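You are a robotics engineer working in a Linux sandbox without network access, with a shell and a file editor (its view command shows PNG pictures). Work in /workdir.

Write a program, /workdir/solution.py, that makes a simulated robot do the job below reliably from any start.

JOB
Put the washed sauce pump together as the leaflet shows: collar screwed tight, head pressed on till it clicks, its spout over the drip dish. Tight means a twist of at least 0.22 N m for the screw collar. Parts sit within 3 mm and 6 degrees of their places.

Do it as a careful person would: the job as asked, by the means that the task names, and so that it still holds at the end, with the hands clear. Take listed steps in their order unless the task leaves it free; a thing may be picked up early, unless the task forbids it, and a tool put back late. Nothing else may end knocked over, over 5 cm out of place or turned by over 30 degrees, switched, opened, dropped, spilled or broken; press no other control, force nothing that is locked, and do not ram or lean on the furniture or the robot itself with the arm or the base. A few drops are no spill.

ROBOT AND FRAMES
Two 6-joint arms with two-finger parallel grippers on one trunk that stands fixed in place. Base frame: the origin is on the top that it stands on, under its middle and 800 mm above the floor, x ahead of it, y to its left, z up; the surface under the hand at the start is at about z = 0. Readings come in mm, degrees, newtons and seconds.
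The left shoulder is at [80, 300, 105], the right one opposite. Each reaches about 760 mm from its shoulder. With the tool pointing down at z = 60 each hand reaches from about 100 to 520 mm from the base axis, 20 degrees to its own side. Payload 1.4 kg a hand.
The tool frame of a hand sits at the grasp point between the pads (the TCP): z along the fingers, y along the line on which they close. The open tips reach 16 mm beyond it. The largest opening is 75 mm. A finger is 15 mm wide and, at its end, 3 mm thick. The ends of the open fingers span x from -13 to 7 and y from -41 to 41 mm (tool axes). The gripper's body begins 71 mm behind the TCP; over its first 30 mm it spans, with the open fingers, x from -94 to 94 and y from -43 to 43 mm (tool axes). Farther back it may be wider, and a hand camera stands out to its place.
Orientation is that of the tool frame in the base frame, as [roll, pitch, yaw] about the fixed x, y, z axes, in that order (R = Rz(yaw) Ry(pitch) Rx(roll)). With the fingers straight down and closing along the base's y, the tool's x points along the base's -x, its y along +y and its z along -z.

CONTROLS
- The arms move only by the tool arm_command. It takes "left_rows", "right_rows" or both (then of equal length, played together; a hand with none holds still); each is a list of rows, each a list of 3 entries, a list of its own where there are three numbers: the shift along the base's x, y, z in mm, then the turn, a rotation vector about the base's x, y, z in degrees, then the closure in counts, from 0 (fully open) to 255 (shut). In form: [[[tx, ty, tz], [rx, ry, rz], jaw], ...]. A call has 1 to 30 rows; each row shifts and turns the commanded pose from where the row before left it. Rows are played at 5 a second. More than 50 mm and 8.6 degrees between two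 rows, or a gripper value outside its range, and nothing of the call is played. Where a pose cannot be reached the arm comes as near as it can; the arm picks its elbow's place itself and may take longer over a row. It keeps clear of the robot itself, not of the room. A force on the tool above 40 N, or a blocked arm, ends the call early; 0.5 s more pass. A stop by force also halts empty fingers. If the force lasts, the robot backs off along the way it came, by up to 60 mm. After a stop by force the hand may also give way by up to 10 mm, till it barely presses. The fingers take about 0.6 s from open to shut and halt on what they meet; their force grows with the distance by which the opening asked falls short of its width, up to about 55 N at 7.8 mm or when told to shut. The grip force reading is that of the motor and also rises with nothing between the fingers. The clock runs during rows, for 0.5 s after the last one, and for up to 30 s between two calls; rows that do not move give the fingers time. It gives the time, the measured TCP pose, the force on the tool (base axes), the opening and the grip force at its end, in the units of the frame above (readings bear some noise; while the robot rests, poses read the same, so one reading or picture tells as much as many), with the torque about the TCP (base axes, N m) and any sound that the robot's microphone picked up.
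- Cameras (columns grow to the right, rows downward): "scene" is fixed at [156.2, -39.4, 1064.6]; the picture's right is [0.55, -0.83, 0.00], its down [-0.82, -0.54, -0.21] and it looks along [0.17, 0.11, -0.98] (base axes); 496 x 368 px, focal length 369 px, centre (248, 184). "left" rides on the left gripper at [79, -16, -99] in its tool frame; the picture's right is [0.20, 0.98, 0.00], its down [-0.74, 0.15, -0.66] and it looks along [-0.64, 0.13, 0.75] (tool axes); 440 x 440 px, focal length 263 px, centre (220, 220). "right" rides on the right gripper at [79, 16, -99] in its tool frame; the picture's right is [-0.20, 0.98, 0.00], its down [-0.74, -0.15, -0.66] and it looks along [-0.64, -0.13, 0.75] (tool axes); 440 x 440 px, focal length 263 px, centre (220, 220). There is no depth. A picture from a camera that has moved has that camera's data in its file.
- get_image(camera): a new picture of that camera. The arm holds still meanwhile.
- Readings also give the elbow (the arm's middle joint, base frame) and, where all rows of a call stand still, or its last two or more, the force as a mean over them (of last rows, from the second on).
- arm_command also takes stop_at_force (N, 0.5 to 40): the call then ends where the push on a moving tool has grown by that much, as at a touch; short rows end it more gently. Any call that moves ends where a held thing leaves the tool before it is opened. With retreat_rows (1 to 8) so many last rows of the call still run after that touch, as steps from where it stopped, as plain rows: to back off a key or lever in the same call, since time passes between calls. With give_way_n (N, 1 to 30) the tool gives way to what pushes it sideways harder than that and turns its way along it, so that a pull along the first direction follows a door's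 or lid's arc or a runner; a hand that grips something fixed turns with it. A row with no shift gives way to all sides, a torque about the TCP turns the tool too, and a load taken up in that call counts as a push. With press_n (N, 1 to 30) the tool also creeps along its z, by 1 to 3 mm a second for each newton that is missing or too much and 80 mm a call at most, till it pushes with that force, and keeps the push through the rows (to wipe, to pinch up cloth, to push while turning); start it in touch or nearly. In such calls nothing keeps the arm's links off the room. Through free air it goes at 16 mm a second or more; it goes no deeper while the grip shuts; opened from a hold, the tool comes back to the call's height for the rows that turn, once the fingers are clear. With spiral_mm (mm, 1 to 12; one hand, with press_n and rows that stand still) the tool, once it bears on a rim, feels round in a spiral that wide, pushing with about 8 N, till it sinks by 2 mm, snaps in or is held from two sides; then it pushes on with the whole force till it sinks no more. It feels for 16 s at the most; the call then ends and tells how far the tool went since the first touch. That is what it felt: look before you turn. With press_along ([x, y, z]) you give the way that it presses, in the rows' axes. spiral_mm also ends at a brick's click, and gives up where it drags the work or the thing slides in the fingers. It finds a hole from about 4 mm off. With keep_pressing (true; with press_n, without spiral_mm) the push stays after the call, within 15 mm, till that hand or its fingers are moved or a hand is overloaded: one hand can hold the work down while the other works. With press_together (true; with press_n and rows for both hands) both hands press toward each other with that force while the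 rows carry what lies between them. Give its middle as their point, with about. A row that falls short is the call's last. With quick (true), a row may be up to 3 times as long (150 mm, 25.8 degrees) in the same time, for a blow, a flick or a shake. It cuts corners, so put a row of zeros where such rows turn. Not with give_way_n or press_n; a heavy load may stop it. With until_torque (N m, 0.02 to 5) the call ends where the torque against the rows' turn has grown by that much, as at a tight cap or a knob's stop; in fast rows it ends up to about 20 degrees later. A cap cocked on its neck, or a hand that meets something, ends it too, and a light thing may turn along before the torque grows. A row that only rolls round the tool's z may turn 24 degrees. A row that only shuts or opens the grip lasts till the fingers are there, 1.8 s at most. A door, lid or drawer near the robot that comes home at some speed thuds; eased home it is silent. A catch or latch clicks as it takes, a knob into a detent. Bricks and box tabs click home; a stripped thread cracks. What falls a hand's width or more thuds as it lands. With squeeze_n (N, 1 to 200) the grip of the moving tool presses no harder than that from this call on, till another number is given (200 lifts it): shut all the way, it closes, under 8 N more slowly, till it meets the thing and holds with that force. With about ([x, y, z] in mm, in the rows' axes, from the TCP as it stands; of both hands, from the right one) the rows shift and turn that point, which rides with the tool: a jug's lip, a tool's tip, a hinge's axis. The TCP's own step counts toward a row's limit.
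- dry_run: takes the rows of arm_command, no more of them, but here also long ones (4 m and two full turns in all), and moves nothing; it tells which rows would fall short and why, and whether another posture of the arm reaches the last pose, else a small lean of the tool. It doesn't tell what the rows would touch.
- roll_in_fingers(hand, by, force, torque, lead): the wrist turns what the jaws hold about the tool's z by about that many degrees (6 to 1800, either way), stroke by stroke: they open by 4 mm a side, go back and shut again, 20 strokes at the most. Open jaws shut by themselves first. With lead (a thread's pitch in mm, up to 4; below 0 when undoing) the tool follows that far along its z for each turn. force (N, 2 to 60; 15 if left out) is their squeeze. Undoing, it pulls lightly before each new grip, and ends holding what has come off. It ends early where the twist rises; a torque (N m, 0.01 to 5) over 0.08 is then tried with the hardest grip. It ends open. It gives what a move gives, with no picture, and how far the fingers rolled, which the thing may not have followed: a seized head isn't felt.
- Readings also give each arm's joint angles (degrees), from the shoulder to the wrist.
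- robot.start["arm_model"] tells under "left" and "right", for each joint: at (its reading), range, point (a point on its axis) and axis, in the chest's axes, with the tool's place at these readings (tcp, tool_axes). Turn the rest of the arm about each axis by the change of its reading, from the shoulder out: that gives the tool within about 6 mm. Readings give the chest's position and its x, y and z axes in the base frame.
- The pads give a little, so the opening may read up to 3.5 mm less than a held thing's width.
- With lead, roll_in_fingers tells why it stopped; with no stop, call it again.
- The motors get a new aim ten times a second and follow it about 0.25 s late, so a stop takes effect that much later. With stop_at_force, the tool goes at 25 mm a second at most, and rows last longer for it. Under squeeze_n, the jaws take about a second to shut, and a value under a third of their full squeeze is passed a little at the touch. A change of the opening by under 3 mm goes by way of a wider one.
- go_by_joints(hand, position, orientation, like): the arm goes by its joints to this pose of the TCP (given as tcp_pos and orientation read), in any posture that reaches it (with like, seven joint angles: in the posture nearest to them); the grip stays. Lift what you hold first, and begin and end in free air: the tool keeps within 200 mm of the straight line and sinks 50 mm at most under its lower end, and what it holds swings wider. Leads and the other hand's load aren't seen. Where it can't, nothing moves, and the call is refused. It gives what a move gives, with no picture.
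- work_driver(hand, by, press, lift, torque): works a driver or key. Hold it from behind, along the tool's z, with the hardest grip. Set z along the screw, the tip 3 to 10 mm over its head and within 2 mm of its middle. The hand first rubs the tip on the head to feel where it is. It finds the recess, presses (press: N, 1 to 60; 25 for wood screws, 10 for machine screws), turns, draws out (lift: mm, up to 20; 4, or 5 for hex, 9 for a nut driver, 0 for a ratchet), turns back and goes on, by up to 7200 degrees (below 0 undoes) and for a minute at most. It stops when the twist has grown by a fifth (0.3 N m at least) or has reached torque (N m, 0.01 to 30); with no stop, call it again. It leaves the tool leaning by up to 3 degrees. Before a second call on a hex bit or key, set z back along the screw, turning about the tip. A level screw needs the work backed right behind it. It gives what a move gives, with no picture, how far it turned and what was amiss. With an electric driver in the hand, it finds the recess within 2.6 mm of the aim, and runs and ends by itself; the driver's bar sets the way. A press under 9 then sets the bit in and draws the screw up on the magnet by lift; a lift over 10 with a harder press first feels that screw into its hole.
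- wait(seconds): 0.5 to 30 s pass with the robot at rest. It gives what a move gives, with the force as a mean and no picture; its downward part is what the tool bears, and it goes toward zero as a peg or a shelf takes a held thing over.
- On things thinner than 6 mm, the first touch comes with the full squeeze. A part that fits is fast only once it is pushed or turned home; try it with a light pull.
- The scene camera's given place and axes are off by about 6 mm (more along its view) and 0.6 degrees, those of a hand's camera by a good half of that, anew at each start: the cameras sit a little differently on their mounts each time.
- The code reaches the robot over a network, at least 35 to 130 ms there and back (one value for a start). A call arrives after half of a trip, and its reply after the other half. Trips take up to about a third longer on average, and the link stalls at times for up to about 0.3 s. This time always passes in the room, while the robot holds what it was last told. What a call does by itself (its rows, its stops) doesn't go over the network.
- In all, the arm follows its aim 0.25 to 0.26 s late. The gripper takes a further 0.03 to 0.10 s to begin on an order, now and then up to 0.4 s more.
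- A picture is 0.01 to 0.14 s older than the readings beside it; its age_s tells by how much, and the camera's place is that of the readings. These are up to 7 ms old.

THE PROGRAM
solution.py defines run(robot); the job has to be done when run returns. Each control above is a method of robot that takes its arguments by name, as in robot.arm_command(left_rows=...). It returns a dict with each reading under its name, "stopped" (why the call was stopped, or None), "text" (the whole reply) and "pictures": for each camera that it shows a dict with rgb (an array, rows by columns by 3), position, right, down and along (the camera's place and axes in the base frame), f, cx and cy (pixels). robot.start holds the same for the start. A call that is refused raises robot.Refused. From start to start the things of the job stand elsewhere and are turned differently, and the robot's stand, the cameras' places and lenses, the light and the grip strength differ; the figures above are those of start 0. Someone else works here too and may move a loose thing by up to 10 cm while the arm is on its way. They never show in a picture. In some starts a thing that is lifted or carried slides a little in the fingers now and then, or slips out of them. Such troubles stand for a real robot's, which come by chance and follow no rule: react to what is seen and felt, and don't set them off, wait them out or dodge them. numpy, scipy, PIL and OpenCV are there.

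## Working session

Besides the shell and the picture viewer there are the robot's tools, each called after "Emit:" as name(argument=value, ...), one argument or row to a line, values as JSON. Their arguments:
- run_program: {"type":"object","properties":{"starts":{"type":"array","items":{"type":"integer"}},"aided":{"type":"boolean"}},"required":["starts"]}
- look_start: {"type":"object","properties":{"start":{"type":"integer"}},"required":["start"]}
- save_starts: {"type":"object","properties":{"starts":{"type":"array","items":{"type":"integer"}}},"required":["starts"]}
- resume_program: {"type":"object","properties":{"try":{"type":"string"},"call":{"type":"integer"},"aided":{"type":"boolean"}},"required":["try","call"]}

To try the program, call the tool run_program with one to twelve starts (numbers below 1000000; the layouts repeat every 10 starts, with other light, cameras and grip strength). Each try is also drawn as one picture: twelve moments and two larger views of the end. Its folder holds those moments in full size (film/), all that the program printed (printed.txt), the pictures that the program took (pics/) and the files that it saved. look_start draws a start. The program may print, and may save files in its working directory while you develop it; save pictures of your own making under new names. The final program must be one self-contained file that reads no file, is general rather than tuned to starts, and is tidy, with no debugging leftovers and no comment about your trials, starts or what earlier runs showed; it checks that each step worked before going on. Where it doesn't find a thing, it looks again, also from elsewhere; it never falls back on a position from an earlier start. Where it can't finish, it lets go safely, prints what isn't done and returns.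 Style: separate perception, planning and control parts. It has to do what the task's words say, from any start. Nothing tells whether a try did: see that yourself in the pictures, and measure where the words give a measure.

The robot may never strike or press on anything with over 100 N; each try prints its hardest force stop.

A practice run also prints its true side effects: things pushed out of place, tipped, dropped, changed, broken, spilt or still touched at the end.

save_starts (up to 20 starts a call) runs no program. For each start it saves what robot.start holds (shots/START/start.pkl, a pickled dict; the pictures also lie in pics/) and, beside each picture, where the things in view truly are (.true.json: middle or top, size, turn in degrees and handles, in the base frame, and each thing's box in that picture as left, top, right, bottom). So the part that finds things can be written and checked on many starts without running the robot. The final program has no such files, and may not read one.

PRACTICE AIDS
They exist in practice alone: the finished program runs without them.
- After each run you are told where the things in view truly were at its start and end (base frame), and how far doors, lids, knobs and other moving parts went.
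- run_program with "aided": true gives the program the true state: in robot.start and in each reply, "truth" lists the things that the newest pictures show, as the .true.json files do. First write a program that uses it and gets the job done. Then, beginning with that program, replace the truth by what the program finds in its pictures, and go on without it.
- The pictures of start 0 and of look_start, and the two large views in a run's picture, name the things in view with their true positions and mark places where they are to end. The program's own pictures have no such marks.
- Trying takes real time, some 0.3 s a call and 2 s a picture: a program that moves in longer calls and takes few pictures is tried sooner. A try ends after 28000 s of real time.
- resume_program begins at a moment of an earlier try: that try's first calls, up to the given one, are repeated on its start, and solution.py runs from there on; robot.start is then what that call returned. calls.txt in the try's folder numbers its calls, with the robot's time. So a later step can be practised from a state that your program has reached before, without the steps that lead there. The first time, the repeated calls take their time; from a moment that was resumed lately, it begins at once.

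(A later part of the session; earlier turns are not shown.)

```bash
cd /workdir/dev; cat src/60_plan.py
```

```text
# =====================================================================================
# Planning: room to move, grasps, views and routes
# =====================================================================================

class NoWay(Trouble):
    """The arm cannot get there."""


@lru_cache(maxsize=None)
def hand_balls(gap):
    """Balls (x, y, z, radius) around the gripper and its camera; all but the fingertips have some slack."""
    finger = [(x, 1.5, 14.5, 1.8) for x in (-10, -2.5, 5)] + [(x, 2.5, 4, 2.5) for x in (-15, -5, 5)] + \
        [(x, 4, -10, 5) for x in (-23, -10, 3)] + [(x, 7, -25, 9) for x in (-33, -16, 0)] + \
        [(x, 11, -45, 14) for x in (-46, -24, -2)]
    balls = [(x, side * (gap / 2 + y), z, r) for x, y, z, r in finger for side in (1, -1)]
    balls += [(x, y, -84, 27) for x in (-72, -40, -6) for y in (-40, 0, 40)]
    balls += [(-44, 0, z, 44) for z in (-125, -166, -200)]
    return np.array(balls + [(82, 14, -104, 24), (82, -14, -104, 24), (45, 0, -112, 24)])


def arm_balls(hand, q, gap):
    """Centres and radii of balls around an arm, for any number of postures."""
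    points, axes, tool = chain(hand, q)
    shoulder, elbow, wrist, hub = (points[..., j, :] for j in range(1, 5))
    bracket = elbow + 55 * unit(np.cross(wrist - elbow, axes[..., 2, :]))
    links = [bracket + t * (wrist - bracket) for t in (0, 0.25, 0.5, 0.75, 1)]
    links += [0.4 * shoulder + 0.6 * elbow, elbow, hub, hub + 70 * axes[..., 4, :]]
    balls = hand_balls(round(gap))
    return np.concatenate([tool(balls[:, :3]), np.stack(links, -2)], -2), np.r_[balls[:, 3], [50] * len(links)]


MOUNTS = Shape().drum(45, 0, 1100, (30, 0)).drum(72, 0, 150, ARM_BASE["left"][:2]).drum(72, 0, 150, ARM_BASE["right"][:2])
LEAFLET = Shape().box(400, 620, -100, 330, (200, 0))
LEFT_BORDER = Shape().box(900, 400, -100, 1000, (330, 520)).drum(42, 0, 60, (-50, 255)).box(290, 60, 0, 32, (165, 248))


class Room:
    """All that one arm has to keep clear of, as things stand now or with the other arm parked."""

    def __init__(self, belief, hand, without=(), parked=False):
        self.hand, self.belief = hand, belief
        board = belief.pose("board").p
        self.obstacles = [(MOUNTS, Pose()), (LEFT_BORDER, Pose(board)),
                          (LEAFLET, Pose((board[0] + 215, board[1] - 50, CLOTH_Z), spin(1, rad(15))))]
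        self.obstacles += [(SHAPES[name], belief.pose(name)) for name in belief.things()
                           if name not in without and belief.root(name) != hand]
        self.load = [belief.value[name](SHAPES[name].cloud) for name in belief.things()
                     if name not in without and belief.parent[name] == hand]
        other = other_hand(hand)
        centres, radii = arm_balls(other, PARKED[other] if parked else belief.joints[other], belief.gaps[other])
        self.other = centres[radii > 12], radii[radii > 12] + 15

    def distance(self, points, radii, floor=CLOTH_Z):
        """For each ball, its least distance to anything."""
        least = points[..., 2] - floor
        for shape, pose in self.obstacles:
            local = pose.local(points)
            near = norm(local - shape.middle, axis=-1) - shape.extent - radii < 40
            if near.any():
                least[near] = np.minimum(least[near], shape.distance(local[near]))
        apart = cdist(points.reshape(-1, 3), self.other[0]) - self.other[1]
        return np.minimum(least, apart.min(1).reshape(least.shape)) - radii

    def distances(self, q, gap, floor=CLOTH_Z):
        """How far the balls of the arm and its load stay from everything in these true postures."""
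        points, radii = arm_balls(self.hand, q, gap)
        for cloud in self.load:
            points = np.concatenate([points, forward(self.hand, q)(cloud)], -2)
            radii = np.r_[radii, np.zeros(len(cloud))]
        shoulder, elbow = np.moveaxis(chain(self.hand, q)[0][..., 1:3, None, :], -3, 0)
        out, along = points - shoulder, unit(elbow - shoulder)
        upper_arm = norm(out - along * (out * along).sum(-1, keepdims=True).clip(0, LINKS[1, 2]), axis=-1) - 52
        return np.minimum(self.distance(points, radii, floor), np.where(radii < 30, upper_arm - radii, np.inf))

    def clearance(self, q, gap, floor=CLOTH_Z):
        return self.distances(q, gap, floor).min(-1)

    def merit(self, stages):
        """Rates candidates that each pass through some stages of (tool poses, gap). Unfit ones get -inf."""
        postures, margins = zip(*(inverse(self.hand, tool) for tool, _ in stages))
        margin = np.degrees(np.min(margins, 0))
        fit = (margin > 1) & (np.abs(np.array(postures) - postures[0]).max((0, -1)) < rad(50))
        fit &= (np.abs(stages[0][0].R[..., 2, 1]) < 0.3) & (wrist_reach(self.hand, np.array(postures)).min(0) > 55)
        tips, body = np.full(margin.shape, 3.0), np.full(margin.shape, 12.0)
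        for q, (_, gap) in zip(postures, stages):
            if fit.any():
                distances = self.distances(q[fit], gap)
                tips[fit] = np.minimum(tips[fit], distances[:, :FINGERTIP_BALLS].min(1))
                body[fit] = np.minimum(body[fit], distances[:, FINGERTIP_BALLS:].min(1))
                fit &= np.minimum(tips, body) > -3
        merit = np.interp(margin, (1, 4, 14), (-3, 1, 3.5)) + np.interp(tips, (-3, 0.5, 3), (-7, 0, 1)) + \
            np.interp(body, (-3, 0.5, 12), (-7, 0, 3))
        return np.where(fit, merit, -np.inf)

    def route(self, goal, gap, floor):
        """Postures (as read) by which the arm gets to `goal` above the loose things, with as much room as there is."""
        error = self.belief.value[self.hand][OFFSET]
        ends = np.array([self.belief.joints[self.hand], goal])
        at_ends, tips = self.distances(ends + error, gap, floor), forward(self.hand, ends).p
        for seed, (room, growth) in enumerate(((20, 0.2), (14, 0.1), (9, 0.04), (5, 0))):
            def free(q):
                away = cdist(forward(self.hand, q).p, tips) + 100 * cdist(q, ends)
                needed = np.minimum(room, (at_ends - 2 + growth * away[..., None]).min(1))
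                return (self.distances(q + error, gap, floor) >= needed).all(1) & (wrist_reach(self.hand, q) > 50)

            path = connect(ends, self.waypoints(ends, seed), free)
            if path:
                return path
        raise NoWay(f"the {self.hand} arm finds no free way")

    def waypoints(self, ends, seed):
        """Postures above and behind both ends, and random ones in between."""
        random, tools = np.random.default_rng(seed), forward(self.hand, ends)
        near = [inverse(self.hand, tools.moved(up * UP - back * tools.axis))[0]
                for up, back in ((30, 0), (60, 0), (100, 0), (20, 40), (60, 60))]
        between = ends[0] + np.outer(random.uniform(-0.2, 1.2, 600).clip(0, 1), ends[1] - ends[0])
        scatter = random.standard_normal((600, 6)) * random.uniform(0.05, 0.5, (600, 1))
        nodes = np.vstack([*near, PARKED[self.hand], between + scatter])
        return nodes[(np.minimum(nodes - JOINT_LOW, JOINT_HIGH - nodes) > rad(3)).all(1)]


def connect(ends, nodes, free):
    """The cheapest chain of straight, free joint moves from one end to the other; None if there is none."""
    def passable(a, b):
        return free(np.linspace(a, b, 3 + int(np.abs(a - b).max() / rad(1.5)))).all()

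    if passable(*ends):
        return [ends[1]]
    nodes = np.vstack([ends, nodes[free(nodes)][:90]])
    cost, checked = cdist(nodes * JOINT_EFFORT, nodes * JOINT_EFFORT) ** 1.2 + 0.15, set()
    for _ in range(300):
        before = dijkstra(cost, indices=1, return_predecessors=True)[1]
        if before[0] < 0:
            break
        path = [0]
        while path[-1] != 1:
            path.append(before[path[-1]])
        for a, b in zip(path, path[1:]):
            if (a, b) not in checked and not passable(nodes[a], nodes[b]):
                cost[a, b] = cost[b, a] = 0
                break
            checked.add((a, b))
        else:
            return list(nodes[path[1:]])
    return None


FINGERTIP_BALLS = 18
TRAVEL_Z, SURVEY_Z = 85.0, 150.0
JOINT_EFFORT = np.array([1, 1, 1, 0.6, 0.6, 0.3])
PARKED = {"left": inverse("left", Pose((275, 305, 385), tool_axes(0, rad(-62))))[0],
          "right": inverse("right", Pose((255, -400, 290), tool_axes(rad(-20), rad(-42))))[0]}


def other_hand(hand):
    return HANDS[hand == "left"]


@dataclass(frozen=True)
class Grip:
    """A way to hold a part: across `width` at `height` on its axis, `bite` beyond the TCP.

    The pads lay the part's axes named in `squares` parallel to them; `across` limits the headings by their cosine.
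    """
    width: float
    height: float
    bite: float
    bonus: float = 0.0
    squares: tuple = (2,)
    across: tuple = (0.0, 1.0)
    pad_x: float = -3.0

    @property
    def opening(self):
        return min(self.width + 22, FULL_OPENING)


@dataclass(frozen=True)
class Part:
    """Where a part belongs on its base. It first meets something `entry` above that seat and is let go `drop` above."""
    base: str
    seat: tuple
    entry: float
    drop: float
    symmetry: int
    grips: tuple
    over_stem: bool = False


ROUND = 36
PARTS = {
    "dish": Part("stand", (*POCKET_AT, 7.5), 7, 0, 2,
                 (Grip(68.7, 19.5, 7, 1, (1, 2), (0, 0.01)), Grip(68.7, 19.5, 10, 0, (1, 2), (0, 0.01)),
                  Grip(48.5, 19.5, 7, 1, (0, 2), (0.999, 1)))),
    "lid": Part("stand", (*PAN_AT, 90), 10, 0, 2, (Grip(38.8, 23, 8, 1), Grip(38.8, 24, 10))),
    "barrel": Part("lid", (0, 0, -56), 85, 14, ROUND, (Grip(37.3, 86.5, 6, 1, ()), Grip(27.3, 68, 6))),
    "ball": Part("barrel", (0, 0, 4), 84, 85, ROUND,
                 (Grip(14, 7, 11, 1, (), pad_x=-1), Grip(14, 7, 12, 0, (), pad_x=1))),
    "spring": Part("barrel", (0, 0, 20), 68, 53, ROUND, (Grip(18.4, 31, 6, 1), Grip(18.4, 32, 10))),
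    "piston": Part("barrel", (0, 0, 60), 28, 0, ROUND, (Grip(10, 62, 4, 1), Grip(10, 62, 11))),
    "collar": Part("lid", (0, 0, 26), 39, 0, ROUND, (Grip(52.3, 12, 6, 1), Grip(52.3, 12, 9)), True),
    "head": Part("stand", (*PAN_AT, 152), 13, 0, 1,
                 (Grip(39, 27.5, 4, 1, (), (0, 0.7)), Grip(39, 27.5, 4, 0, (), (0.7, 1))), True),
}
COLLAR_TIGHT_Z, HEAD_CATCH, HEAD_DEPTH = 17.5, 6.0, 16.5
HEADINGS = rad(np.arange(ROUND) * 360 / ROUND)
LEANS = rad([-130, -115, -100, -90, -80, -70, -60, -50, -43, -36, -30, -24, -17, -10, 0, 10, 20, 35, 45, 55, 65, 80, 95,
             110, 120, 130])
HOVER, STAND_OFF, BACK_OFF, LIFT = 7.0, 55.0, 35.0, 45.0


def seat_error(belief, name):
    """How a part lies against its seat: its shift, its tilt, and its turn from the nearest way that fits."""
    part = PARTS[name]
    pose = (belief.pose(part.base) @ Pose(part.seat)).inv() @ belief.pose(name)
    turn = 0.0 if part.symmetry == ROUND else wrap(pose.yaw, 2 * np.pi / part.symmetry)
    return pose.p, np.arccos(min(pose.axis[2], 1)), turn


@dataclass
class Grasp:
    merit: float = -np.inf
    hand: str = None
    grip: Grip = None
    tool: Pose = None


def grasp_poses(grip):
    """Tool poses in the part's frame, by lean and heading."""
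    R = tool_axes(HEADINGS[None], LEANS[:, None])
    return Pose(grip.height * UP - R @ (grip.pad_x, 0, grip.bite), R)


@lru_cache(maxsize=None)
def grasp_merits(name, grip):
    """Rates the grasps on the part alone: the hand must not touch it but with the pads."""
    balls = hand_balls(round(grip.width + 3))
    fit = (SHAPES[name].distance(grasp_poses(grip)(balls[:, :3])) - balls[:, 3]).min(-1) > -0.5
    fit &= (grip.across[0] <= np.abs(np.cos(HEADINGS))) & (np.abs(np.cos(HEADINGS)) <= grip.across[1])
    return np.where(fit, grip.bonus - np.minimum(4 * (LEANS[:, None] - rad(-10)) ** 2, 3), -np.inf)


def backed(tool, distance):
    return tool.moved(-distance * tool.axis)


def pick_merits(room, pose, grip):
    """Rates the grasps on a part that lies at `pose`, by lean and heading."""
    tools = pose @ grasp_poses(grip)
    stages = [(backed(tools, d), grip.opening) for d in (0, 15, 35, STAND_OFF)]
    stages += [(tools.moved(h * UP), grip.width) for h in (LIFT / 2, LIFT)]
    return room.merit(stages) - 30 * tools.R[..., 2, 1] ** 2


def place_merits(room, grip, tools, axis, entry, drop):
    """Rates tool poses that have the part on its seat."""
    last = tools.moved(drop * axis)
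    stages = [(tools.moved(h * axis), grip.width) for h in (drop, (drop + entry) / 2, entry + HOVER + 12)]
    return room.merit(stages + [(backed(last, d), grip.opening) for d in (0, 15, BACK_OFF)])


def seat_merits(room, name, grip):
    """Rates the grasps by how well they let the part be put on its seat."""
    part = PARTS[name]
    seat = room.belief.pose(part.base) @ Pose(part.seat)
    merits = place_merits(room, grip, seat @ grasp_poses(grip), seat.axis, part.entry, part.drop)
    return np.max([np.roll(merits, shift, 1) for shift in range(0, ROUND, ROUND // part.symmetry)], 0)


def best_grasp(name, merits):
    """The best grasp on a part, given ratings of the room that the arm has, by (hand, grip)."""
    merits = {(hand, grip): merit + grasp_merits(name, grip) for (hand, grip), merit in merits.items()}
    hand, grip = max(merits, key=lambda key: merits[key].max())
    choice = np.unravel_index(merits[hand, grip].argmax(), merits[hand, grip].shape)
    return Grasp(merits[hand, grip][choice], hand, grip, grasp_poses(grip)[choice])


def surface_under(belief, points):
    """The height of the board or the cloth under each set of points; NaN across an edge."""
    board = belief.pose("board")
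    beyond = np.abs(board.local(points)[..., :2]).max(-1) - BOARD_SIZE / 2
    on_cloth = (beyond > 2) & (points[..., 0] > board.p[0] - 125) & (np.abs(points[..., 1] - board.p[1]) < 300)
    return np.select([(beyond < -2).all(-1), on_cloth.all(-1)], [BOARD_Z, CLOTH_Z], np.nan)


def free_spots(belief, name, attitude, count):
    """Some well-spread places between the arms to set the part down, each with the turns that fit there."""
    room, board, spots = Room(belief, "left", [name], parked=True), belief.pose("board").p, []
    cloud = Pose(np.zeros((ROUND, 3)), spin(2, HEADINGS))(np.unique(attitude(SHAPES[name].cloud) * (1, 1, 0), axis=0))
    sizes = np.zeros(cloud.shape[1])
    for x in np.arange(-110, 170, 15):
        for y in np.arange(-250, 130, 15):
            points = cloud + (board[0] + x, board[1] + y, 0)
            heights = surface_under(belief, points)
            if np.isfinite(heights).any():
                z = np.nanmax(heights)
                low, middle, high = (room.distance(points + (BOARD_Z + h) * UP, sizes, 0).min(1) for h in (6, 18, 40))
                clear = (heights == z) & (low > 5.5) & (middle > 12) & (high > 15)
                if clear.any():
                    spot = standing(board[0] + x, board[1] + y, z)
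                    spots.append((norm(spot.p[:2] - (330, 20)) - 2 * clear.sum() - 3 * high[clear].mean(), spot, clear))
    chosen = []
    for _, spot, clear in sorted(spots, key=lambda entry: entry[0]):
        if all(norm(spot.p - other.p) > 35 for other, _ in chosen):
            chosen.append((spot, clear))
    return chosen[:count]


def stopovers(belief, name):
    """Poses in which the part may be set down, each with the turns about its own axis that fit."""
    found = free_spots(belief, name, Pose(), 14)
    if belief.pose(name).axis[2] < 0.7 and name in LYING:
        for spot, clear in free_spots(belief, name, LYING[name], 4):
            found += [(spot @ Pose(R=spin(2, heading)) @ LYING[name], np.ones(ROUND, bool))
                      for heading in HEADINGS[::3][clear[::3]]]
    return found


def plan_transfer(belief, name, failed):
    """A grasp that takes the part to its seat or, failing that, to a spot (also returned) from where one does."""
    rooms = {hand: Room(belief, hand, [name], parked=True) for hand in HANDS}
    ways = [(hand, grip) for hand in HANDS for grip in PARTS[name].grips]
    picking = {way: pick_merits(rooms[way[0]], belief.pose(name), way[1]) for way in ways}
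    for grasp in failed:
        for hand, grip in ways:
            likeness = (grasp_poses(grip).R * grasp.tool.R).sum((-1, -2))
            picking[hand, grip] -= (hand == grasp.hand) * np.interp(likeness, (2.3, 3), (0.5, 2.5))
    seating = {way: seat_merits(rooms[way[0]], name, way[1]) for way in ways}
    best = best_grasp(name, {way: picking[way] + seating[way] for way in ways})
    if best.merit > 8:
        return best, None
    merit, goal = best.merit + 3, None
    for spot, clear in stopovers(belief, name):
        there = {way: pick_merits(rooms[way[0]], spot, way[1]) for way in ways}
        for turn in np.flatnonzero(clear):
            first, second = (best_grasp(name, {way: other[way] + np.roll(there[way], -turn, 1) for way in ways})
                             for other in (picking, seating))
            both = min(first.merit + 3, second.merit) + 0.1 * (first.merit + second.merit - 26)
            if both > merit:
                merit, best, goal = both, first, spot @ Pose(R=spin(2, HEADINGS[turn]))
    if not np.isfinite(best.merit):
        raise Trouble(f"neither hand can take the {name} to its place")
    return best, goal


def plan_rest(belief, name, hand, grip):
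    """A free spot on which a hand can set down the part that it holds."""
    room, best = Room(belief, hand, [name], parked=True), (-np.inf, None)
    for spot, clear in stopovers(belief, name):
        poses = spot @ Pose(np.zeros((clear.sum(), 3)), spin(2, HEADINGS[clear]))
        merits = place_merits(room, grip, poses @ belief.value[name].inv(), UP, 6, 0)
        best = max(best, (merits.max(), poses[merits.argmax()]), key=lambda entry: entry[0])
    if best[1] is None:
        raise NoWay(f"there is no room to set the {name} down")
    return best[1]


def plan_strokes(belief, grip):
    """Hand, lean and the first and last heading (in the lid's frame) of the longest stroke round the collar."""
    tools = belief.pose("lid") @ Pose(belief.value["collar"].p) @ grasp_poses(grip)
    best = (0,)
    for hand in HANDS:
        merits = Room(belief, hand, ["collar"], parked=True).merit(
            [(tools, FULL_OPENING), (tools.moved(-4 * UP), FULL_OPENING), (backed(tools, BACK_OFF), FULL_OPENING)])
        q = inverse(hand, tools)[0]
        for least in (3, 0, -4):
            fit = (merits > least) & (np.abs(q - np.roll(q, 1, 1)).max(-1) < rad(25))
            for i, j in np.argwhere(fit):
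                steps = np.roll(fit[i], -j)[:15].cumprod().sum() - 1
                if steps > 2:
                    best = max(best, (20 + 2 * least + steps - 6 * abs(LEANS[i]), hand, LEANS[i],
                                      HEADINGS[j] + HEADINGS[steps], HEADINGS[j]))
    if len(best) == 1:
        raise Trouble("neither hand can turn the collar")
    return best[1:]


def view_poses(hand, targets, distances, random):
    """Random tool poses whose camera has the targets in the free part of its picture."""
    count = len(targets)
    R = tool_axes(random.uniform(-np.pi, np.pi, count), random.uniform(rad(-60), rad(50), count)) @ \
        spin(0, random.normal(0, 0.2, count))
    sight = unit(np.c_[random.uniform(-0.3, 0.3, count), random.uniform(-0.5, -0.25, count), np.ones(count)])
    away = -(R @ MOUNT[hand].R @ sight[..., None])[..., 0]
    tools = Pose(targets + distances[:, None] * away - R @ MOUNT[hand].p, R)
    q, margin = inverse(hand, tools)
    fit = (margin > rad(7)) & (wrist_reach(hand, q) > 70)
    return tools[fit], q[fit], away[fit], distances[fit]


def plan_view(belief, hand, name, target, prefer, keep_off=()):
    """Readings at which the hand's camera sees a thing at `target`. `prefer` rates the directions to look from."""
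    random, count, room = np.random.default_rng(2), 30000, Room(belief, hand)
    screens = [(shape, at) for shape, at, _ in belief.blockers(hand, name)
               if shape.distance(at.local(target)) > 3 and norm(at.p - belief.pose(hand).p) > 1]
    tools, q, away, distance = view_poses(hand, np.tile(target, (count, 1)), random.uniform(130, 400, count), random)
    merit = prefer(away) - distance / 100 - 0.3 * norm((q - belief.joints[hand]) * JOINT_EFFORT, axis=1)
    eyes = target + distance[:, None] * away
    for batch in np.array_split(np.argsort(-merit), 1 + len(merit) // 300):
        for i in batch[room.clearance(q[batch], FULL_OPENING, TRAVEL_Z) > 22]:
            points, radii = arm_balls(hand, q[i], FULL_OPENING)
            if all((cdist(points, centres) - radii[:, None] - sizes).min() > 35 for centres, sizes in keep_off) and \
                    not any(shape.hides(at.local(target[None]), at.local(eyes[i]), 1.0)[0] for shape, at in screens):
                return belief.readings_for(hand, tools[i])
    raise NoWay(f"the {hand} camera has no view of that")


def plan_survey(belief, hands, cells, count, floor, distances, seed):
    """Postures, as (hand, readings), from which the cameras together see the cells best."""
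    random, views = np.random.default_rng(seed), []
    screens = [(SHAPES[name], belief.pose(name)) for name in belief.things() if name == "stand"]
    for hand in hands:
        tools, q, _, _ = view_poses(hand, random.choice(cells, 9000), random.uniform(*distances, 9000), random)
        for i in np.flatnonzero(Room(belief, hand, parked=True).clearance(q[:900], FULL_OPENING, floor) > 25):
            camera = tools[i] @ MOUNT[hand]
            local, rays = camera.local(cells), camera.p - cells
            x, y = local[:, :2].T / np.maximum(local[:, 2], 1)
            free = (np.abs(x) < 0.78) & (y > -0.78) & ((y < -0.2) | ((np.abs(x) < 0.2) & (y < 0.35)))
            for shape, pose in screens:
                free &= ~shape.hides(pose.local(cells), pose.local(camera.p), 0)
            nearness = np.exp(-(norm(rays, axis=1) / (1.25 * distances[1])) ** 2)
            views.append((hand, q[i], free * np.maximum(unit(rays)[:, 2], 0) ** 1.5 * nearness))
    need, chosen = np.ones(len(cells)), []
    for _ in range(count if views else 0):
        hand, q, quality = max(views, key=lambda view: view[2] @ need)
        need = need * (1 - quality) ** 2.5
        chosen.append((hand, q))
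        views = [view for view in views if view[0] != hand or np.abs(view[1] - q).max() > rad(25)] or views
    return chosen
```

```bash
cd /workdir/dev; cat src/70_control.py; sed -n 1,260p src/80_job.py
```

```text
# =====================================================================================
# Control: rows for the arms
# =====================================================================================

STICTION = rad([0.33, 0.5, -0.55, 0.5, 0.35, 0.33])
SETTLING = np.outer([0.8, -0.65, 0.5, -0.4, 0.3, -0.2, 0.1, 0], rad([0.7, 1, -1, 1, 1, 1]))
STIFFNESS = np.array([80.0, 80, 80, 10, 10, 10])


class Stopped(Trouble):
    """The robot ended a move early."""


def eased(count):
    """Shares of the way for about `count` rows that start and end gently."""
    steps = np.r_[0.5, np.ones(max(int(np.ceil(count - 1.2)), 0)), 0.5, 0.2]
    return np.cumsum(steps) / steps.sum()


def trembling(postures):
    """The postures with a small tremor, which keeps the joints from sticking."""
    postures = np.vstack([postures, postures[-1], postures[-1], postures[-1]])
    sizes = 0.7 * (-1.0) ** np.arange(len(postures))
    sizes[-2:] *= (0.8, 0)
    return postures + np.outer(sizes, STICTION)


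class Arms:
    """Moves the arms and keeps the belief's readings up to date."""

    def __init__(self, robot, belief):
        self.robot, self.belief, self.reply = robot, belief, robot.start
        self.aim, self.opening = dict(belief.joints), dict.fromkeys(HANDS, FULL_OPENING)
        self.last_moved, self.sounds = HANDS[0], ""

    def command(self, hand, rows, **options):
        """Sends one call. Gives the reason if it ends early."""
        try:
            reply = self.robot.arm_command(**{hand + "_rows": rows}, **options)
        except self.robot.Refused as refusal:
            return str(refusal)
        self.reply, self.last_moved = reply, hand
        self.sounds += str(reply.get("heard") or "")
        self.belief.read({hand: read_joints(reply, hand) for hand in HANDS},
                         {hand: reply[hand + "_finger_gap"] for hand in HANDS})
        return reply["stopped"] or next((reply[key] for key in reply if "out of reach" in key), None)

    def shoot(self, camera):
        data = self.robot.get_image(camera=camera)["pictures"][camera]
        return Shot(camera, data, dict(self.belief.joints), dict(self.belief.gaps))

    def play(self, hand, postures, openings=None, **options):
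        """Sends the postures as rows. Raises Stopped if the robot ends them early."""
        poses = forward(hand, np.vstack([self.aim[hand], postures]))
        openings = np.broadcast_to(self.opening[hand] if openings is None else openings, len(postures))
        steps = [poses[i + 1].twist_from(poses[i]) for i in range(len(postures))]
        if any(norm(step[:3]) > 49.5 or norm(step[3:]) > rad(8.55) for step in steps):
            raise NoWay(f"the {hand} arm cannot move that way")
        rows = [[step[:3].tolist(), np.degrees(step[3:]).tolist(), round(255 * (1 - opening / FULL_OPENING))]
                for step, opening in zip(steps, openings)]
        self.opening[hand] = float(openings[-1])
        for first in range(0, len(rows), 30):
            reason = self.command(hand, rows[first:first + 30], **options)
            if reason:
                self.rest(hand)
                raise Stopped(reason)
        self.aim[hand] = np.array(postures[-1])

    def rest(self, hand):
        """Takes the posture that the arm has come to as the one that it was told."""
        self.aim[hand] = self.belief.joints[hand]

    def settle(self, hand, postures):
        """Plays the postures and ends with a fading shake, which brings the joints to where they are told."""
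        self.play(hand, np.vstack([postures, postures[-1] + SETTLING]))
        self.rest(hand)

    def travel(self, hand, goal, opening=None, floor=TRAVEL_Z):
        """Goes to the readings `goal` by a free way."""
        postures = [self.aim[hand]]
        for q in Room(self.belief, hand).route(goal, max(self.belief.gaps[hand], opening or 0), floor):
            poses = forward(hand, np.linspace(postures[-1], q, 11))
            steps = np.array([poses[i + 1].twist_from(poses[i]) for i in range(10)])
            count = 10 * max(norm(steps[:, :3], axis=1).max() / 36, norm(steps[:, 3:], axis=1).max() / rad(8),
                             np.abs(q - postures[-1]).max() / rad(80))
            postures += list(postures[-1] + np.outer(eased(count), q - postures[-1]))
        self.play(hand, np.array(postures[1:] + [goal]), opening)

    def line(self, hand, tool, step):
        """Postures along the straight way to a true tool pose."""
        start = forward(hand, self.aim[hand])
        twist = forward(hand, self.belief.readings_for(hand, tool)).twist_from(start)
        shares = eased(max(norm(twist[:3]) / step, norm(twist[3:]) / rad(min(step, 6))))
        postures, margins = inverse(hand, Pose(start.p + np.outer(shares, twist[:3]),
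                                               exp(np.outer(shares, twist[3:])) @ start.R))
        if margins.min() < rad(-2):
            raise NoWay(f"the {hand} hand cannot reach there")
        return postures

    def steer(self, hand, tool):
        """Goes straight to a pose in free air, as exactly as may be."""
        self.settle(hand, self.line(hand, tool, 10.0))

    def creep(self, hand, tool, step=2.5):
        """Goes slowly and straight, near things or in touch with them."""
        self.play(hand, trembling(self.line(hand, tool, step)))

    def correct(self, hand, tool, axes=np.eye(3)):
        """Creeps on by what the tool is still off a pose, along the given axes only."""
        error = tool.p - self.belief.pose(hand).p
        self.creep(hand, self.told(hand).moved(axes @ error))

    def turn(self, hand, postures, torque):
        """Plays postures that turn something. Tells whether it came to resist with that torque (N m)."""
        try:
            self.play(hand, postures, until_torque=torque)
        except Stopped as stop:
            if "torque" not in str(stop):
                raise
            return True
        return False

    def exerted(self, hand, point):
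        """The force (N) of the hand as measured, and its torque (N m) about a point."""
        force, torque = (-np.array(self.reply[f"{hand}_wrist_{what}"]) for what in ("force", "torque"))
        return force, torque + np.cross(self.belief.pose(hand).p - point, force) / 1000

    def bear(self, hand, point, force=(0, 0, 0), torque=(0, 0, 0)):
        """Pushes and twists at a point of something fixed: the soft joints are aimed on by what is still missing."""
        force, torque = np.subtract((force, torque), self.exerted(hand, point))
        points, axes, tool = chain(hand, self.belief.joints[hand])
        levers = np.cross(axes, tool(self.belief.pose(hand).local(point)) - points) / 1000
        start = self.aim[hand]
        goal = start + (levers @ force + axes @ torque) / STIFFNESS
        step = forward(hand, goal).twist_from(forward(hand, start))
        shares = eased(max(norm(step[:3]) / 12, norm(step[3:]) / rad(3), 3))
        self.play(hand, np.vstack([trembling(start + np.outer(shares, goal - start)), goal, goal]))

    def told(self, hand):
        """The true tool pose that the arm is aiming at."""
        return self.belief.tool(hand, self.aim[hand])[0]

    def jaws(self, hand, *openings):
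        self.play(hand, np.tile(self.aim[hand], (len(openings), 1)), np.clip(openings, 0, FULL_OPENING))

    def let_go(self, hand):
        """Opens the fingers gently and draws them back."""
        self.jaws(hand, *(self.belief.gaps[hand] + np.array([-1, 3, 7, 12, 24, 24])))
        self.creep(hand, backed(self.belief.pose(hand), BACK_OFF), 8)

    def park(self, hand, floor=TRAVEL_Z):
        if np.abs(self.aim[hand] - PARKED[hand]).max() > rad(3):
            self.travel(hand, PARKED[hand], floor=floor)

    def rise(self, hand):
        """Leaves the start pose upward, before anything is known of what lies around."""
        tool = forward(hand, self.aim[hand])
        high = inverse(hand, Pose(tool.p + 90 * UP, tool.R @ spin(1, rad(-20))))[0]
        self.play(hand, np.vstack([a + np.outer(eased(9), b - a)
                                   for a, b in ((self.aim[hand], high), (high, PARKED[hand]))]))


# =====================================================================================
# The job
# =====================================================================================

class GiveUp(Trouble):
    """Trying again would not help."""


class Lost(Trouble):
    """A thing is not where it was thought to be."""

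    def __init__(self, name):
        super().__init__(f"the {name} is not where it was")
        self.name = name


@dataclass
class Hold:
    """A part in a hand, on its way to a seat in the frame of `base` (None: the table)."""
    belief: Belief
    name: str
    hand: str
    grip: Grip
    base: str = None
    seat: Pose = None
    over_stem: bool = False
    mishaps: int = 0

    def seat_pose(self):
        """The seat's place, with the axes of the base; for a part that goes over the stem, right below its top."""
        seat = self.belief.pose(self.base) @ Pose(self.seat.p)
        if self.over_stem:
            x, y, z = seat.local(self.belief.pose("piston")(STEM_TOP * UP))
            seat = seat @ Pose((x, y, z - HEAD_DEPTH if self.name == "head" else 0))
        return seat

    def tool_at(self, height):
        """The tool pose that has the part so far above its seat."""
        return self.seat_pose() @ Pose(height * UP, self.seat.R) @ self.belief.value[self.name].inv()

    def offset(self):
        return self.seat_pose().inv() @ self.belief.pose(self.name) @ Pose(R=self.seat.R.T)

    def gripped(self):
        return self.belief.gaps[self.hand] > self.grip.width / 2

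    def slide(self, size):
        """How the part may have slid between the pads."""
        return size ** 2 * spread((3, 0.3, 3), (1, 6, 1)), self.grip.height * UP


def nudge(name, shift, rise, tilt, turn):
    """How a thing may have been upset: by mm across and up, by degrees of tilt and turn."""
    return {name: (spread((shift, shift, rise), (tilt, tilt, turn)), SHAPES[name].middle)}


STAND_NUDGE = nudge("stand", 4, 0.7, 0.7, 3)
SUNK_PARTS = ("ball", "spring")
COLLAR_TWIST, COLLAR_TWIST_READ = 0.46, 0.36


class Job:
    def __init__(self, robot):
        self.robot, self.hold, self.grasps_tried = robot, None, []
        scene = robot.start["pictures"]["scene"]
        axes = Rotation.from_matrix(np.c_[scene["right"], scene["down"], scene["along"]]).as_matrix()
        self.belief = Belief({hand: read_joints(robot.start, hand) for hand in HANDS}, Pose(scene["position"], axes))
        self.arms = Arms(robot, self.belief)

    # ---------------------------------------------------------------------- looking

    def look(self, camera, upsets=None):
        return self.belief.look(self.arms.shoot(camera).picture(), upsets)

    def free_hands(self):
        return [hand for hand in HANDS if self.hold is None or hand != self.hold.hand]

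    def tour(self, views, floor):
        """Takes a picture from each (hand, readings) that can be got to, one arm after the other."""
        shots = []
        for hand in HANDS:
            postures = [q for viewer, q in views if viewer == hand]
            while postures:
                postures.sort(key=lambda q: -norm((q - self.belief.joints[hand]) * JOINT_EFFORT))
                goal = postures.pop()
                with suppress(NoWay, Stopped):
                    self.arms.park(other_hand(hand), floor)
                    self.arms.travel(hand, goal, FULL_OPENING, floor)
                    shots.append(self.arms.shoot(hand))
        return shots

    def begin(self):
        """Measures the hand cameras against the fingers and gets the arms out of the scene camera's view."""
        for hand in HANDS:
            picture = self.robot.start["pictures"][hand]
            self.belief.see_fingers(Picture(hand, picture, picture["rgb"]))
        for hand in HANDS:
            self.arms.rise(hand)

    def survey(self):
        """Finds the board, the arms' errors, the stand and the parts."""
        belief, shots = self.belief, [self.arms.shoot("scene")]
        if not find_board(belief, shots[0]):
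            raise Trouble("the drying board does not show")
        rim = belief.pose("board")(BOARD_PLATE.outline(UP)[0][::3])
        overviews = {hand: plan_survey(belief, [hand], rim, 3, SURVEY_Z, (260, 420), 0) for hand in HANDS}
        for view in overviews["left"]:
            for shot in self.tour([view], SURVEY_Z):
                belief.see_board_roughly(shot.board_picture())
                shots.append(shot)
        closer = plan_survey(belief, HANDS, work_area(belief, 20), 12, SURVEY_Z, (170, 320), 0)
        survey = Survey(belief, shots + self.tour(overviews["right"] + closer, SURVEY_Z))
        survey.calibrate()
        for name in survey.find(SOUGHT, work_area(belief, TILE)):
            self.search(name)

    def search(self, name):
        """Looks for a thing on the table: near where it last was, if that is known, and then everywhere.

        Till it is found, the arms keep clear of its last place.
        """
        belief, floor = self.belief, SURVEY_Z
        last = belief.pose(name).p if name in belief.value else None
        if name == "stand":
            floor = max([floor] + [belief.pose(thing)(SHAPES[thing].cloud)[:, 2].max() for thing in belief.things()])
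        for seed, (around, count) in enumerate(((last, 6), (None, 12), (None, 16)), 1):
            views = plan_survey(belief, self.free_hands(), work_area(belief, 20, around), count, floor,
                                (170, floor + 170), seed)
            survey = Survey(belief, self.tour(views, floor) + [self.arms.shoot("scene")])
            if not survey.find([name], work_area(belief, TILE, around)):
                return
        raise GiveUp(f"the {name} cannot be found")

    def inspect(self, name):
        """Whether a thing shows about where it is thought to be, from any of several sides."""
        belief = self.belief
        target = belief.pose(name)(SHAPES[name].middle)
        for turn, hand in zip(rad([180, 270, 90, 0]), 4 * self.free_hands()[::-1]):
            side = unit(spin(2, turn)[:, 0] + 0.7 * UP)
            with suppress(NoWay, Stopped):
                self.arms.park(other_hand(hand))
                self.arms.travel(hand, plan_view(belief, hand, name, target, lambda away: 4 * away @ side), FULL_OPENING)
                if self.look(hand, {**STAND_NUDGE, **nudge(name, 6, 6, 6, 10)})[name]:
                    return True
        return False

    def watch(self, hold, *cameras):
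        """Measures the held part anew, with all else in view. Tells whether the stand may still be where it was."""
        if not hold.gripped():
            raise Trouble(f"the {hold.name} has slipped out")
        self.belief.loosen(hold.name, spread((0.3, 0.1, 0.3), (0.2, 0.5, 0.2)), hold.grip.height * UP)
        verdicts = []
        for camera in cameras:
            picture = self.arms.shoot(camera).picture()
            seen = self.belief.look(picture, {hold.name: hold.slide(1), **STAND_NUDGE})
            if seen[hold.name] is False and camera == hold.hand:
                self.belief.follow(picture, hold.name, hold.slide(3))
                self.belief.see(picture, hold.name)
            verdicts += [seen[name] for name in ("stand", "lid") if self.belief.root(name) == "stand"]
        return any(verdicts) or False not in verdicts

    # ---------------------------------------------------------------------- picking

    def take(self, name, grasp):
        """Closes a hand on a part, after looking at it twice on the way."""
        belief, arms, hand, grip = self.belief, self.arms, grasp.hand, grasp.grip
        arms.park(other_hand(hand))
        arms.travel(hand, belief.readings_for(hand, backed(belief.pose(name) @ grasp.tool, STAND_OFF)), grip.opening)
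        belief.loosen(name, spread((0.7, 0.7, 0.3), 0.3), SHAPES[name].middle)
        self.confirm(name, hand)
        arms.steer(hand, backed(belief.pose(name) @ grasp.tool, 22))
        self.confirm(name, hand)
        tool = belief.pose(name) @ grasp.tool
        arms.creep(hand, tool, 5)
        for _ in range(2):
            if norm(tool.p - belief.pose(hand).p) > 1.3:
                arms.correct(hand, tool)
        arms.jaws(hand, grip.width + 6, grip.width, grip.width - 6, 0, 0)
        if not grip.width - 6 < belief.gaps[hand] < grip.width + 3:
            raise Lost(name)
        self.hold = Hold(belief, name, hand, grip)
        belief.clasp(name, hand, grip.height * UP, grip.squares)

    def confirm(self, name, hand):
        """Measures a loose part from the hand that is about to take it. Raises Lost if it has gone."""
        picture = self.arms.shoot(hand).picture()
        if not self.belief.look(picture, nudge(name, 4, 0.5, 0.5, 4))[name] and \
                shows(View(picture, self.belief, name), name, self.belief.pose(name)) is False:
            raise Lost(name)

    def lift(self, hold, least):
        """Raises the part, and out of its seat if it is in there."""
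        shift, axis = seat_error(self.belief, hold.name)[0], UP
        if norm(shift[:2]) < 15:
            part = PARTS[hold.name]
            least, axis = max(least, part.entry + HOVER + 5 - shift[2]), self.belief.pose(part.base).axis
        self.arms.creep(hold.hand, self.arms.told(hold.hand).moved(least * axis), 8)

    # ---------------------------------------------------------------------- placing

    def bring(self, hold, base, seat, entry, drop, symmetry):
        """Carries the part to above its seat, turned the way that suits the arm best."""
        belief, hand = self.belief, hold.hand
        seats = seat @ Pose(np.zeros((symmetry, 3)), spin(2, HEADINGS[::ROUND // symmetry]))
        tools = belief.pose(base) @ seats @ belief.value[hold.name].inv()
        merits = place_merits(Room(belief, hand, [hold.name], parked=True), hold.grip, tools,
                              belief.pose(base).axis, entry, drop) - 30 * tools.R[:, 2, 1] ** 2
        if not np.isfinite(merits.max()):
            raise NoWay(f"the {hold.name} cannot be put in place as it is held")
        hold.base, hold.seat, hold.over_stem = base, seats[merits.argmax()], bool(base) and PARTS[hold.name].over_stem
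        self.arms.park(other_hand(hand))
        self.arms.travel(hand, belief.readings_for(hand, hold.tool_at(entry + HOVER + 12)))

    def post_observer(self, hold, entry, drop):
        """Sets the other hand's camera to look at the seat from the side. Gives the cameras that can see it."""
        belief, hand, other = self.belief, hold.hand, other_hand(hold.hand)
        target = hold.seat_pose()(max(entry, drop) * UP + (0, 0, 5))
        own = unit((belief.pose(hand + " camera").p - target)[:2])
        tools = [hold.tool_at(entry + HOVER + 12), hold.tool_at(drop), backed(hold.tool_at(drop), BACK_OFF)]
        busy = [arm_balls(hand, inverse(hand, tool)[0], FULL_OPENING) for tool in tools]

        def prefer(away):
            return -2.5 * np.abs(unit(away[:, :2]) @ own) - 3 * np.abs(away[:, 2] - 0.45)

        with suppress(NoWay):
            self.arms.travel(other, plan_view(belief, other, hold.name, target, prefer, busy), FULL_OPENING)
            return hand, other
        return hand, "scene"

    def align(self, hold, height, cameras):
        """Holds the part right above its seat."""
        for turn in range(5):
            self.arms.steer(hold.hand, hold.tool_at(height))
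            if turn == 0:
                self.watch(hold, *cameras)
            offset = hold.offset()
            if norm(offset.p[:2]) < 0.7 and norm(log(offset.R)) < rad(1.2):
                return

    def sink(self, hold, height, enough, step=2.5):
        """Lowers the part toward `height`; tells whether it got down to `enough`."""
        axis = hold.seat_pose().axis
        self.arms.creep(hold.hand, hold.tool_at(height), step)
        for _ in range(2):
            if hold.offset().p[2] > enough:
                self.arms.correct(hold.hand, hold.tool_at(height).moved(-axis), np.eye(3) - 0.7 * np.outer(axis, axis))
        return hold.offset().p[2] <= enough

    def circle(self, hold, height, enough):
        """Feels for the opening in widening circles, bearing lightly on its rim."""
        middle = forward(hold.hand, self.belief.readings_for(hold.hand, hold.tool_at(height)))
        round_trip = spin(2, np.linspace(0, 2 * np.pi, 11))[:, :, 0] @ hold.seat_pose().R.T
        for radius in (2.5, 4, 5.5):
            q = inverse(hold.hand, middle.moved(radius * round_trip))[0]
            self.arms.play(hold.hand, np.vstack([q, q[:-1].mean(0)]))
            if hold.offset().p[2] <= enough:
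                return True
        return False
```

```bash
cd /workdir/dev; sed -n 261,530p src/80_job.py
```

```text
    def enter(self, hold, entry, drop, cameras):
        """Gets the part past the rim that it meets at `entry`."""
        depth = max(entry - 8, drop - 2)
        for attempt in range(3):
            self.align(hold, entry + HOVER, cameras)
            if self.sink(hold, depth, entry - 4) or (attempt and self.circle(hold, depth - 2, entry - 4)):
                return
            self.belief.loosen("stand", spread(0.4, 0.2))
            self.arms.creep(hold.hand, hold.tool_at(entry + HOVER), 5)
            if not self.watch(hold, *cameras):
                raise Lost("stand")
        raise Trouble(f"the {hold.name} does not go in")

    def release(self, hold):
        self.belief.attach(hold.name, hold.base)
        self.hold = None
        self.arms.let_go(hold.hand)

    def insert(self, hold):
        belief, name, part = self.belief, hold.name, PARTS[hold.name]
        self.bring(hold, part.base, Pose(part.seat), part.entry, part.drop, part.symmetry)
        belief.loosen("stand", spread(0.3, 0.15))
        cameras = self.post_observer(hold, part.entry, part.drop)
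        if not self.watch(hold, *cameras):
            raise Lost("stand")
        if part.drop > part.entry:
            self.align(hold, part.drop + HOVER, cameras)
        else:
            self.enter(hold, part.entry, part.drop, cameras)
        if name == "head":
            self.press_head(hold, cameras)
        else:
            hold.over_stem = False
            self.sink(hold, part.drop or -5, part.drop + 2.5, 4 if part.drop else 3)
            self.watch(hold, *cameras)
        self.release(hold)
        self.expect_seated(hold)
        if name not in SUNK_PARTS:
            seen = [self.look(camera, {**STAND_NUDGE, **nudge(name, 2, 7, 3, 3)})[name] for camera in cameras]
            if False in seen and not any(seen):
                raise Lost(name)

    def expect_seated(self, hold):
        """Updates the belief for a part that has left the fingers at or above its seat."""
        belief, name = self.belief, hold.name
        belief.loosen("stand", spread(0.5, 0.3))
        if name == "collar":
            belief.put("piston", Pose(PARTS["piston"].seat), spread((0.5, 0.5, 1.5), (1.2, 1.2, 0)), "barrel")
        if hold.offset().p[2] > 8:
            belief.put(name, hold.seat, spread((0.5, 0.5, 3), (1, 1, 1)), hold.base)
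        tilt = 3 if name == "piston" else 1
        belief.loosen(name, spread((0.7, 0.7, 1.5), (tilt, tilt, 1)), (0, 0, 6))
        if name in SUNK_PARTS:
            belief.drop(name)

    def seated(self, name):
        """Whether a part is in its place, as last seen. The ball and the spring are there when they have sunk in."""
        if name not in self.belief.value:
            return True
        shift, tilt, turn = seat_error(self.belief, name)
        if name == "head":
            return self.hold is None and norm(shift[:2]) < 8 and ("snap" in self.arms.sounds or shift[2] < 2)
        lowest = -11 if name == "collar" else -3.5
        return self.hold is None and norm(shift[:2]) < 3.5 and lowest < shift[2] < 3.5 and \
            max(tilt, abs(turn)) < rad(9 if name == "piston" else 4.5)

    def set_down(self, hold, spot):
        self.bring(hold, None, spot, 6, 0, ROUND if PARTS[hold.name].symmetry == ROUND else 1)
        self.align(hold, HOVER + 3, [hold.hand])
        self.sink(hold, -2, 1)
        self.release(hold)
        self.belief.loosen(hold.name, spread((1.5, 1.5, 1), (2, 2, 3)), SHAPES[hold.name].middle)
        self.look(hold.hand)

    def fit(self, name):
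        """Gets one part onto its seat, by way of a stopover if need be."""
        for _ in range(4):
            if self.seated(name):
                if name in self.belief.value:
                    self.belief.attach(name, PARTS[name].base)
                self.grasps_tried = []
                return
            spot = None
            if self.hold is None:
                grasp, spot = plan_transfer(self.belief, name, self.grasps_tried)
                self.grasps_tried.append(grasp)
                self.take(name, grasp)
                self.lift(self.hold, LIFT)
                self.watch(self.hold, grasp.hand)
            if spot is None:
                self.insert(self.hold)
            else:
                self.set_down(self.hold, spot)
                self.grasps_tried.pop()
        raise Trouble(f"the {name} does not sit right")

    # ---------------------------------------------------------------------- collar and head

    def screw_collar(self):
        """Turns the collar down stroke by stroke till it withstands the twist."""
        belief, arms, grip = self.belief, self.arms, PARTS["collar"].grips[0]
        hand, lean, first, last = plan_strokes(belief, grip)

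        def tool(heading, sunk=0.0):
            axis = belief.pose("lid") @ Pose((0, 0, belief.value["collar"].p[2] - sunk))
            R = tool_axes(heading, lean)
            return axis @ Pose(grip.height * UP - R @ (grip.pad_x, 0, grip.bite), R)

        def arc(a, b, sunk=0.0):
            return np.array([belief.readings_for(hand, tool(a + t * (b - a), sunk))
                             for t in eased(abs(b - a) / rad(7.5))])

        def heading():
            local = belief.pose("lid").R.T @ belief.pose(hand).R[:, 1]
            return last + wrap(np.arctan2(-local[0], local[1]) - last)

        arms.park(other_hand(hand))
        arms.travel(hand, belief.readings_for(hand, backed(tool(first), BACK_OFF)), FULL_OPENING)
        self.look(hand, STAND_NUDGE)
        arms.steer(hand, tool(first))
        for _ in range(int(rad(2000) / (first - last))):
            arms.jaws(hand, grip.width + 6, 0, 0)
            if abs(belief.gaps[hand] - grip.width + 2) > 4:
                raise Lost("collar")
            arms.play(hand, belief.readings_for(hand, tool(first, 6))[None])
            resists = arms.turn(hand, arc(first, last, 6), 0.3)
            belief.loosen("stand", spread(0.5, (0.2, 0.2, 1)))
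            belief.loosen("collar", spread((0.3, 0.3, 1), (0.5, 0.5, 0)))
            self.look(hand, nudge("stand", 6, 0.5, 0.5, 15))
            if resists and belief.value["collar"].p[2] > COLLAR_TIGHT_Z + 4:
                arms.turn(hand, arc(heading(), first, 3), 0.5)
            elif resists and self.tighten(hand, heading):
                arms.let_go(hand)
                return
            arms.jaws(hand, grip.width, FULL_OPENING, FULL_OPENING)
            arms.settle(hand, arc(heading(), first))
        raise Trouble("the collar does not screw down")

    def tighten(self, hand, heading):
        """Twists the collar harder than it must be. Tells whether it withstands that, as measured."""
        axis, middle, tight = self.belief.pose("lid").axis, self.belief.pose("collar")(12 * UP), False
        for _ in range(8):
            before = heading()
            self.arms.bear(hand, middle, -2 * axis, -COLLAR_TWIST * axis)
            tight = before - heading() < rad(1) and -self.arms.exerted(hand, middle)[1] @ axis > COLLAR_TWIST_READ
            if tight:
                break
        self.arms.bear(hand, middle)
        return tight

    def press_head(self, hold, cameras):
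        """Presses harder and harder along the stem till the head clicks."""
        arms, axis = self.arms, hold.seat_pose().axis
        arms.sounds = ""
        for force in (5, 10, 14, 17, 20, 23, 26):
            if "snap" not in arms.sounds:
                arms.bear(hold.hand, self.belief.pose("head")(15 * UP), -force * axis)
        arms.bear(hold.hand, self.belief.pose("head")(15 * UP))
        self.watch(hold, *cameras)
        if "snap" not in arms.sounds and hold.offset().p[2] > HEAD_CATCH / 3:
            raise Trouble("the head does not click")

    def aim_spout(self):
        """Turns the head on its stem till the spout is over the dish."""
        belief, part = self.belief, PARTS["head"]
        for _ in range(3):
            if abs(seat_error(belief, "head")[2]) < rad(3):
                return
            grasp, _ = plan_transfer(belief, "head", self.grasps_tried)
            self.take("head", grasp)
            hold = self.hold
            hold.base, hold.seat = part.base, Pose(belief.pose(part.base).local(belief.pose("head").p))
            for _ in range(2):
                self.arms.steer(hold.hand, hold.tool_at(0))
                self.watch(hold, hold.hand)
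            self.release(hold)
            self.expect_seated(hold)
            if not self.look(hold.hand, {**STAND_NUDGE, **nudge("head", 1, 1, 1, 6)})["head"]:
                raise Lost("head")
        raise Trouble("the spout does not stay over the dish")

    # ---------------------------------------------------------------------- the whole

    def recover(self, trouble):
        """Gets back to a state from which the step can be tried anew."""
        belief, hold = self.belief, self.hold
        if hold is not None and not hold.gripped():
            trouble = self.note_slip(hold)
        elif hold is not None and hold.name == "head" and "snap" in self.arms.sounds and hold.base:
            self.release(hold)
        elif hold is not None:
            hold.mishaps += 1
            with suppress(NoWay):
                self.lift(hold, 10)
            if isinstance(trouble, NoWay) or hold.mishaps > 1:
                self.set_down(hold, plan_rest(belief, hold.name, hold.hand, hold.grip))
        elif "board" in belief.value:
            with suppress(NoWay):
                self.arms.let_go(self.arms.last_moved)
        if isinstance(trouble, Lost) and trouble.name in belief.value:
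            if belief.root(trouble.name) != "stand" or not self.inspect(trouble.name):
                self.search(trouble.name)

    def note_slip(self, hold):
        """A part has left the fingers: it is on its seat if it fell right above that, else somewhere below."""
        above_seat = hold.base is not None and norm(hold.offset().p[:2]) < 6
        self.belief.attach(hold.name, hold.base if above_seat else None)
        self.hold = None
        if above_seat:
            self.expect_seated(hold)
        self.arms.jaws(hold.hand, hold.grip.width)
        with suppress(NoWay):
            self.arms.let_go(hold.hand)
        return Lost(hold.name)

    def persist(self, step, *arguments):
        """Does a step, and recovers and tries anew after each mishap."""
        trouble = None
        for _ in range(7):
            try:
                if trouble is not None:
                    self.recover(trouble)
                return step(*arguments)
            except GiveUp:
                raise
            except Trouble as mishap:
                trouble = mishap
        raise trouble

    def finish(self):
        """Puts down whatever is still held and gets the hands clear."""
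        hold = self.hold
        with suppress(Trouble):
            if hold is not None and hold.gripped():
                self.lift(hold, 10)
                self.set_down(hold, plan_rest(self.belief, hold.name, hold.hand, hold.grip))
        for hand in (self.arms.last_moved, other_hand(self.arms.last_moved)):
            with suppress(Trouble):
                if self.arms.opening[hand] == 0:
                    self.arms.let_go(hand)
            with suppress(Trouble):
                self.arms.park(hand)

    def run(self):
        steps = [("find the parts", self.survey)]
        for name in PARTS:
            steps.append((f"fit the {name}", self.fit, name))
            steps += [("screw the collar tight", self.screw_collar)] * (name == "collar")
        steps.append(("turn the spout over the dish", self.aim_spout))
        try:
            self.begin()
            while steps:
                self.persist(*steps[0][1:])
                steps.pop(0)
        except Trouble as trouble:
            print(f"Stopped: {trouble}. Not done: {', '.join(step[0] for step in steps)}.")
        if "board" in self.belief.value:
            self.finish()


def run(robot):
    Job(robot).run()
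```

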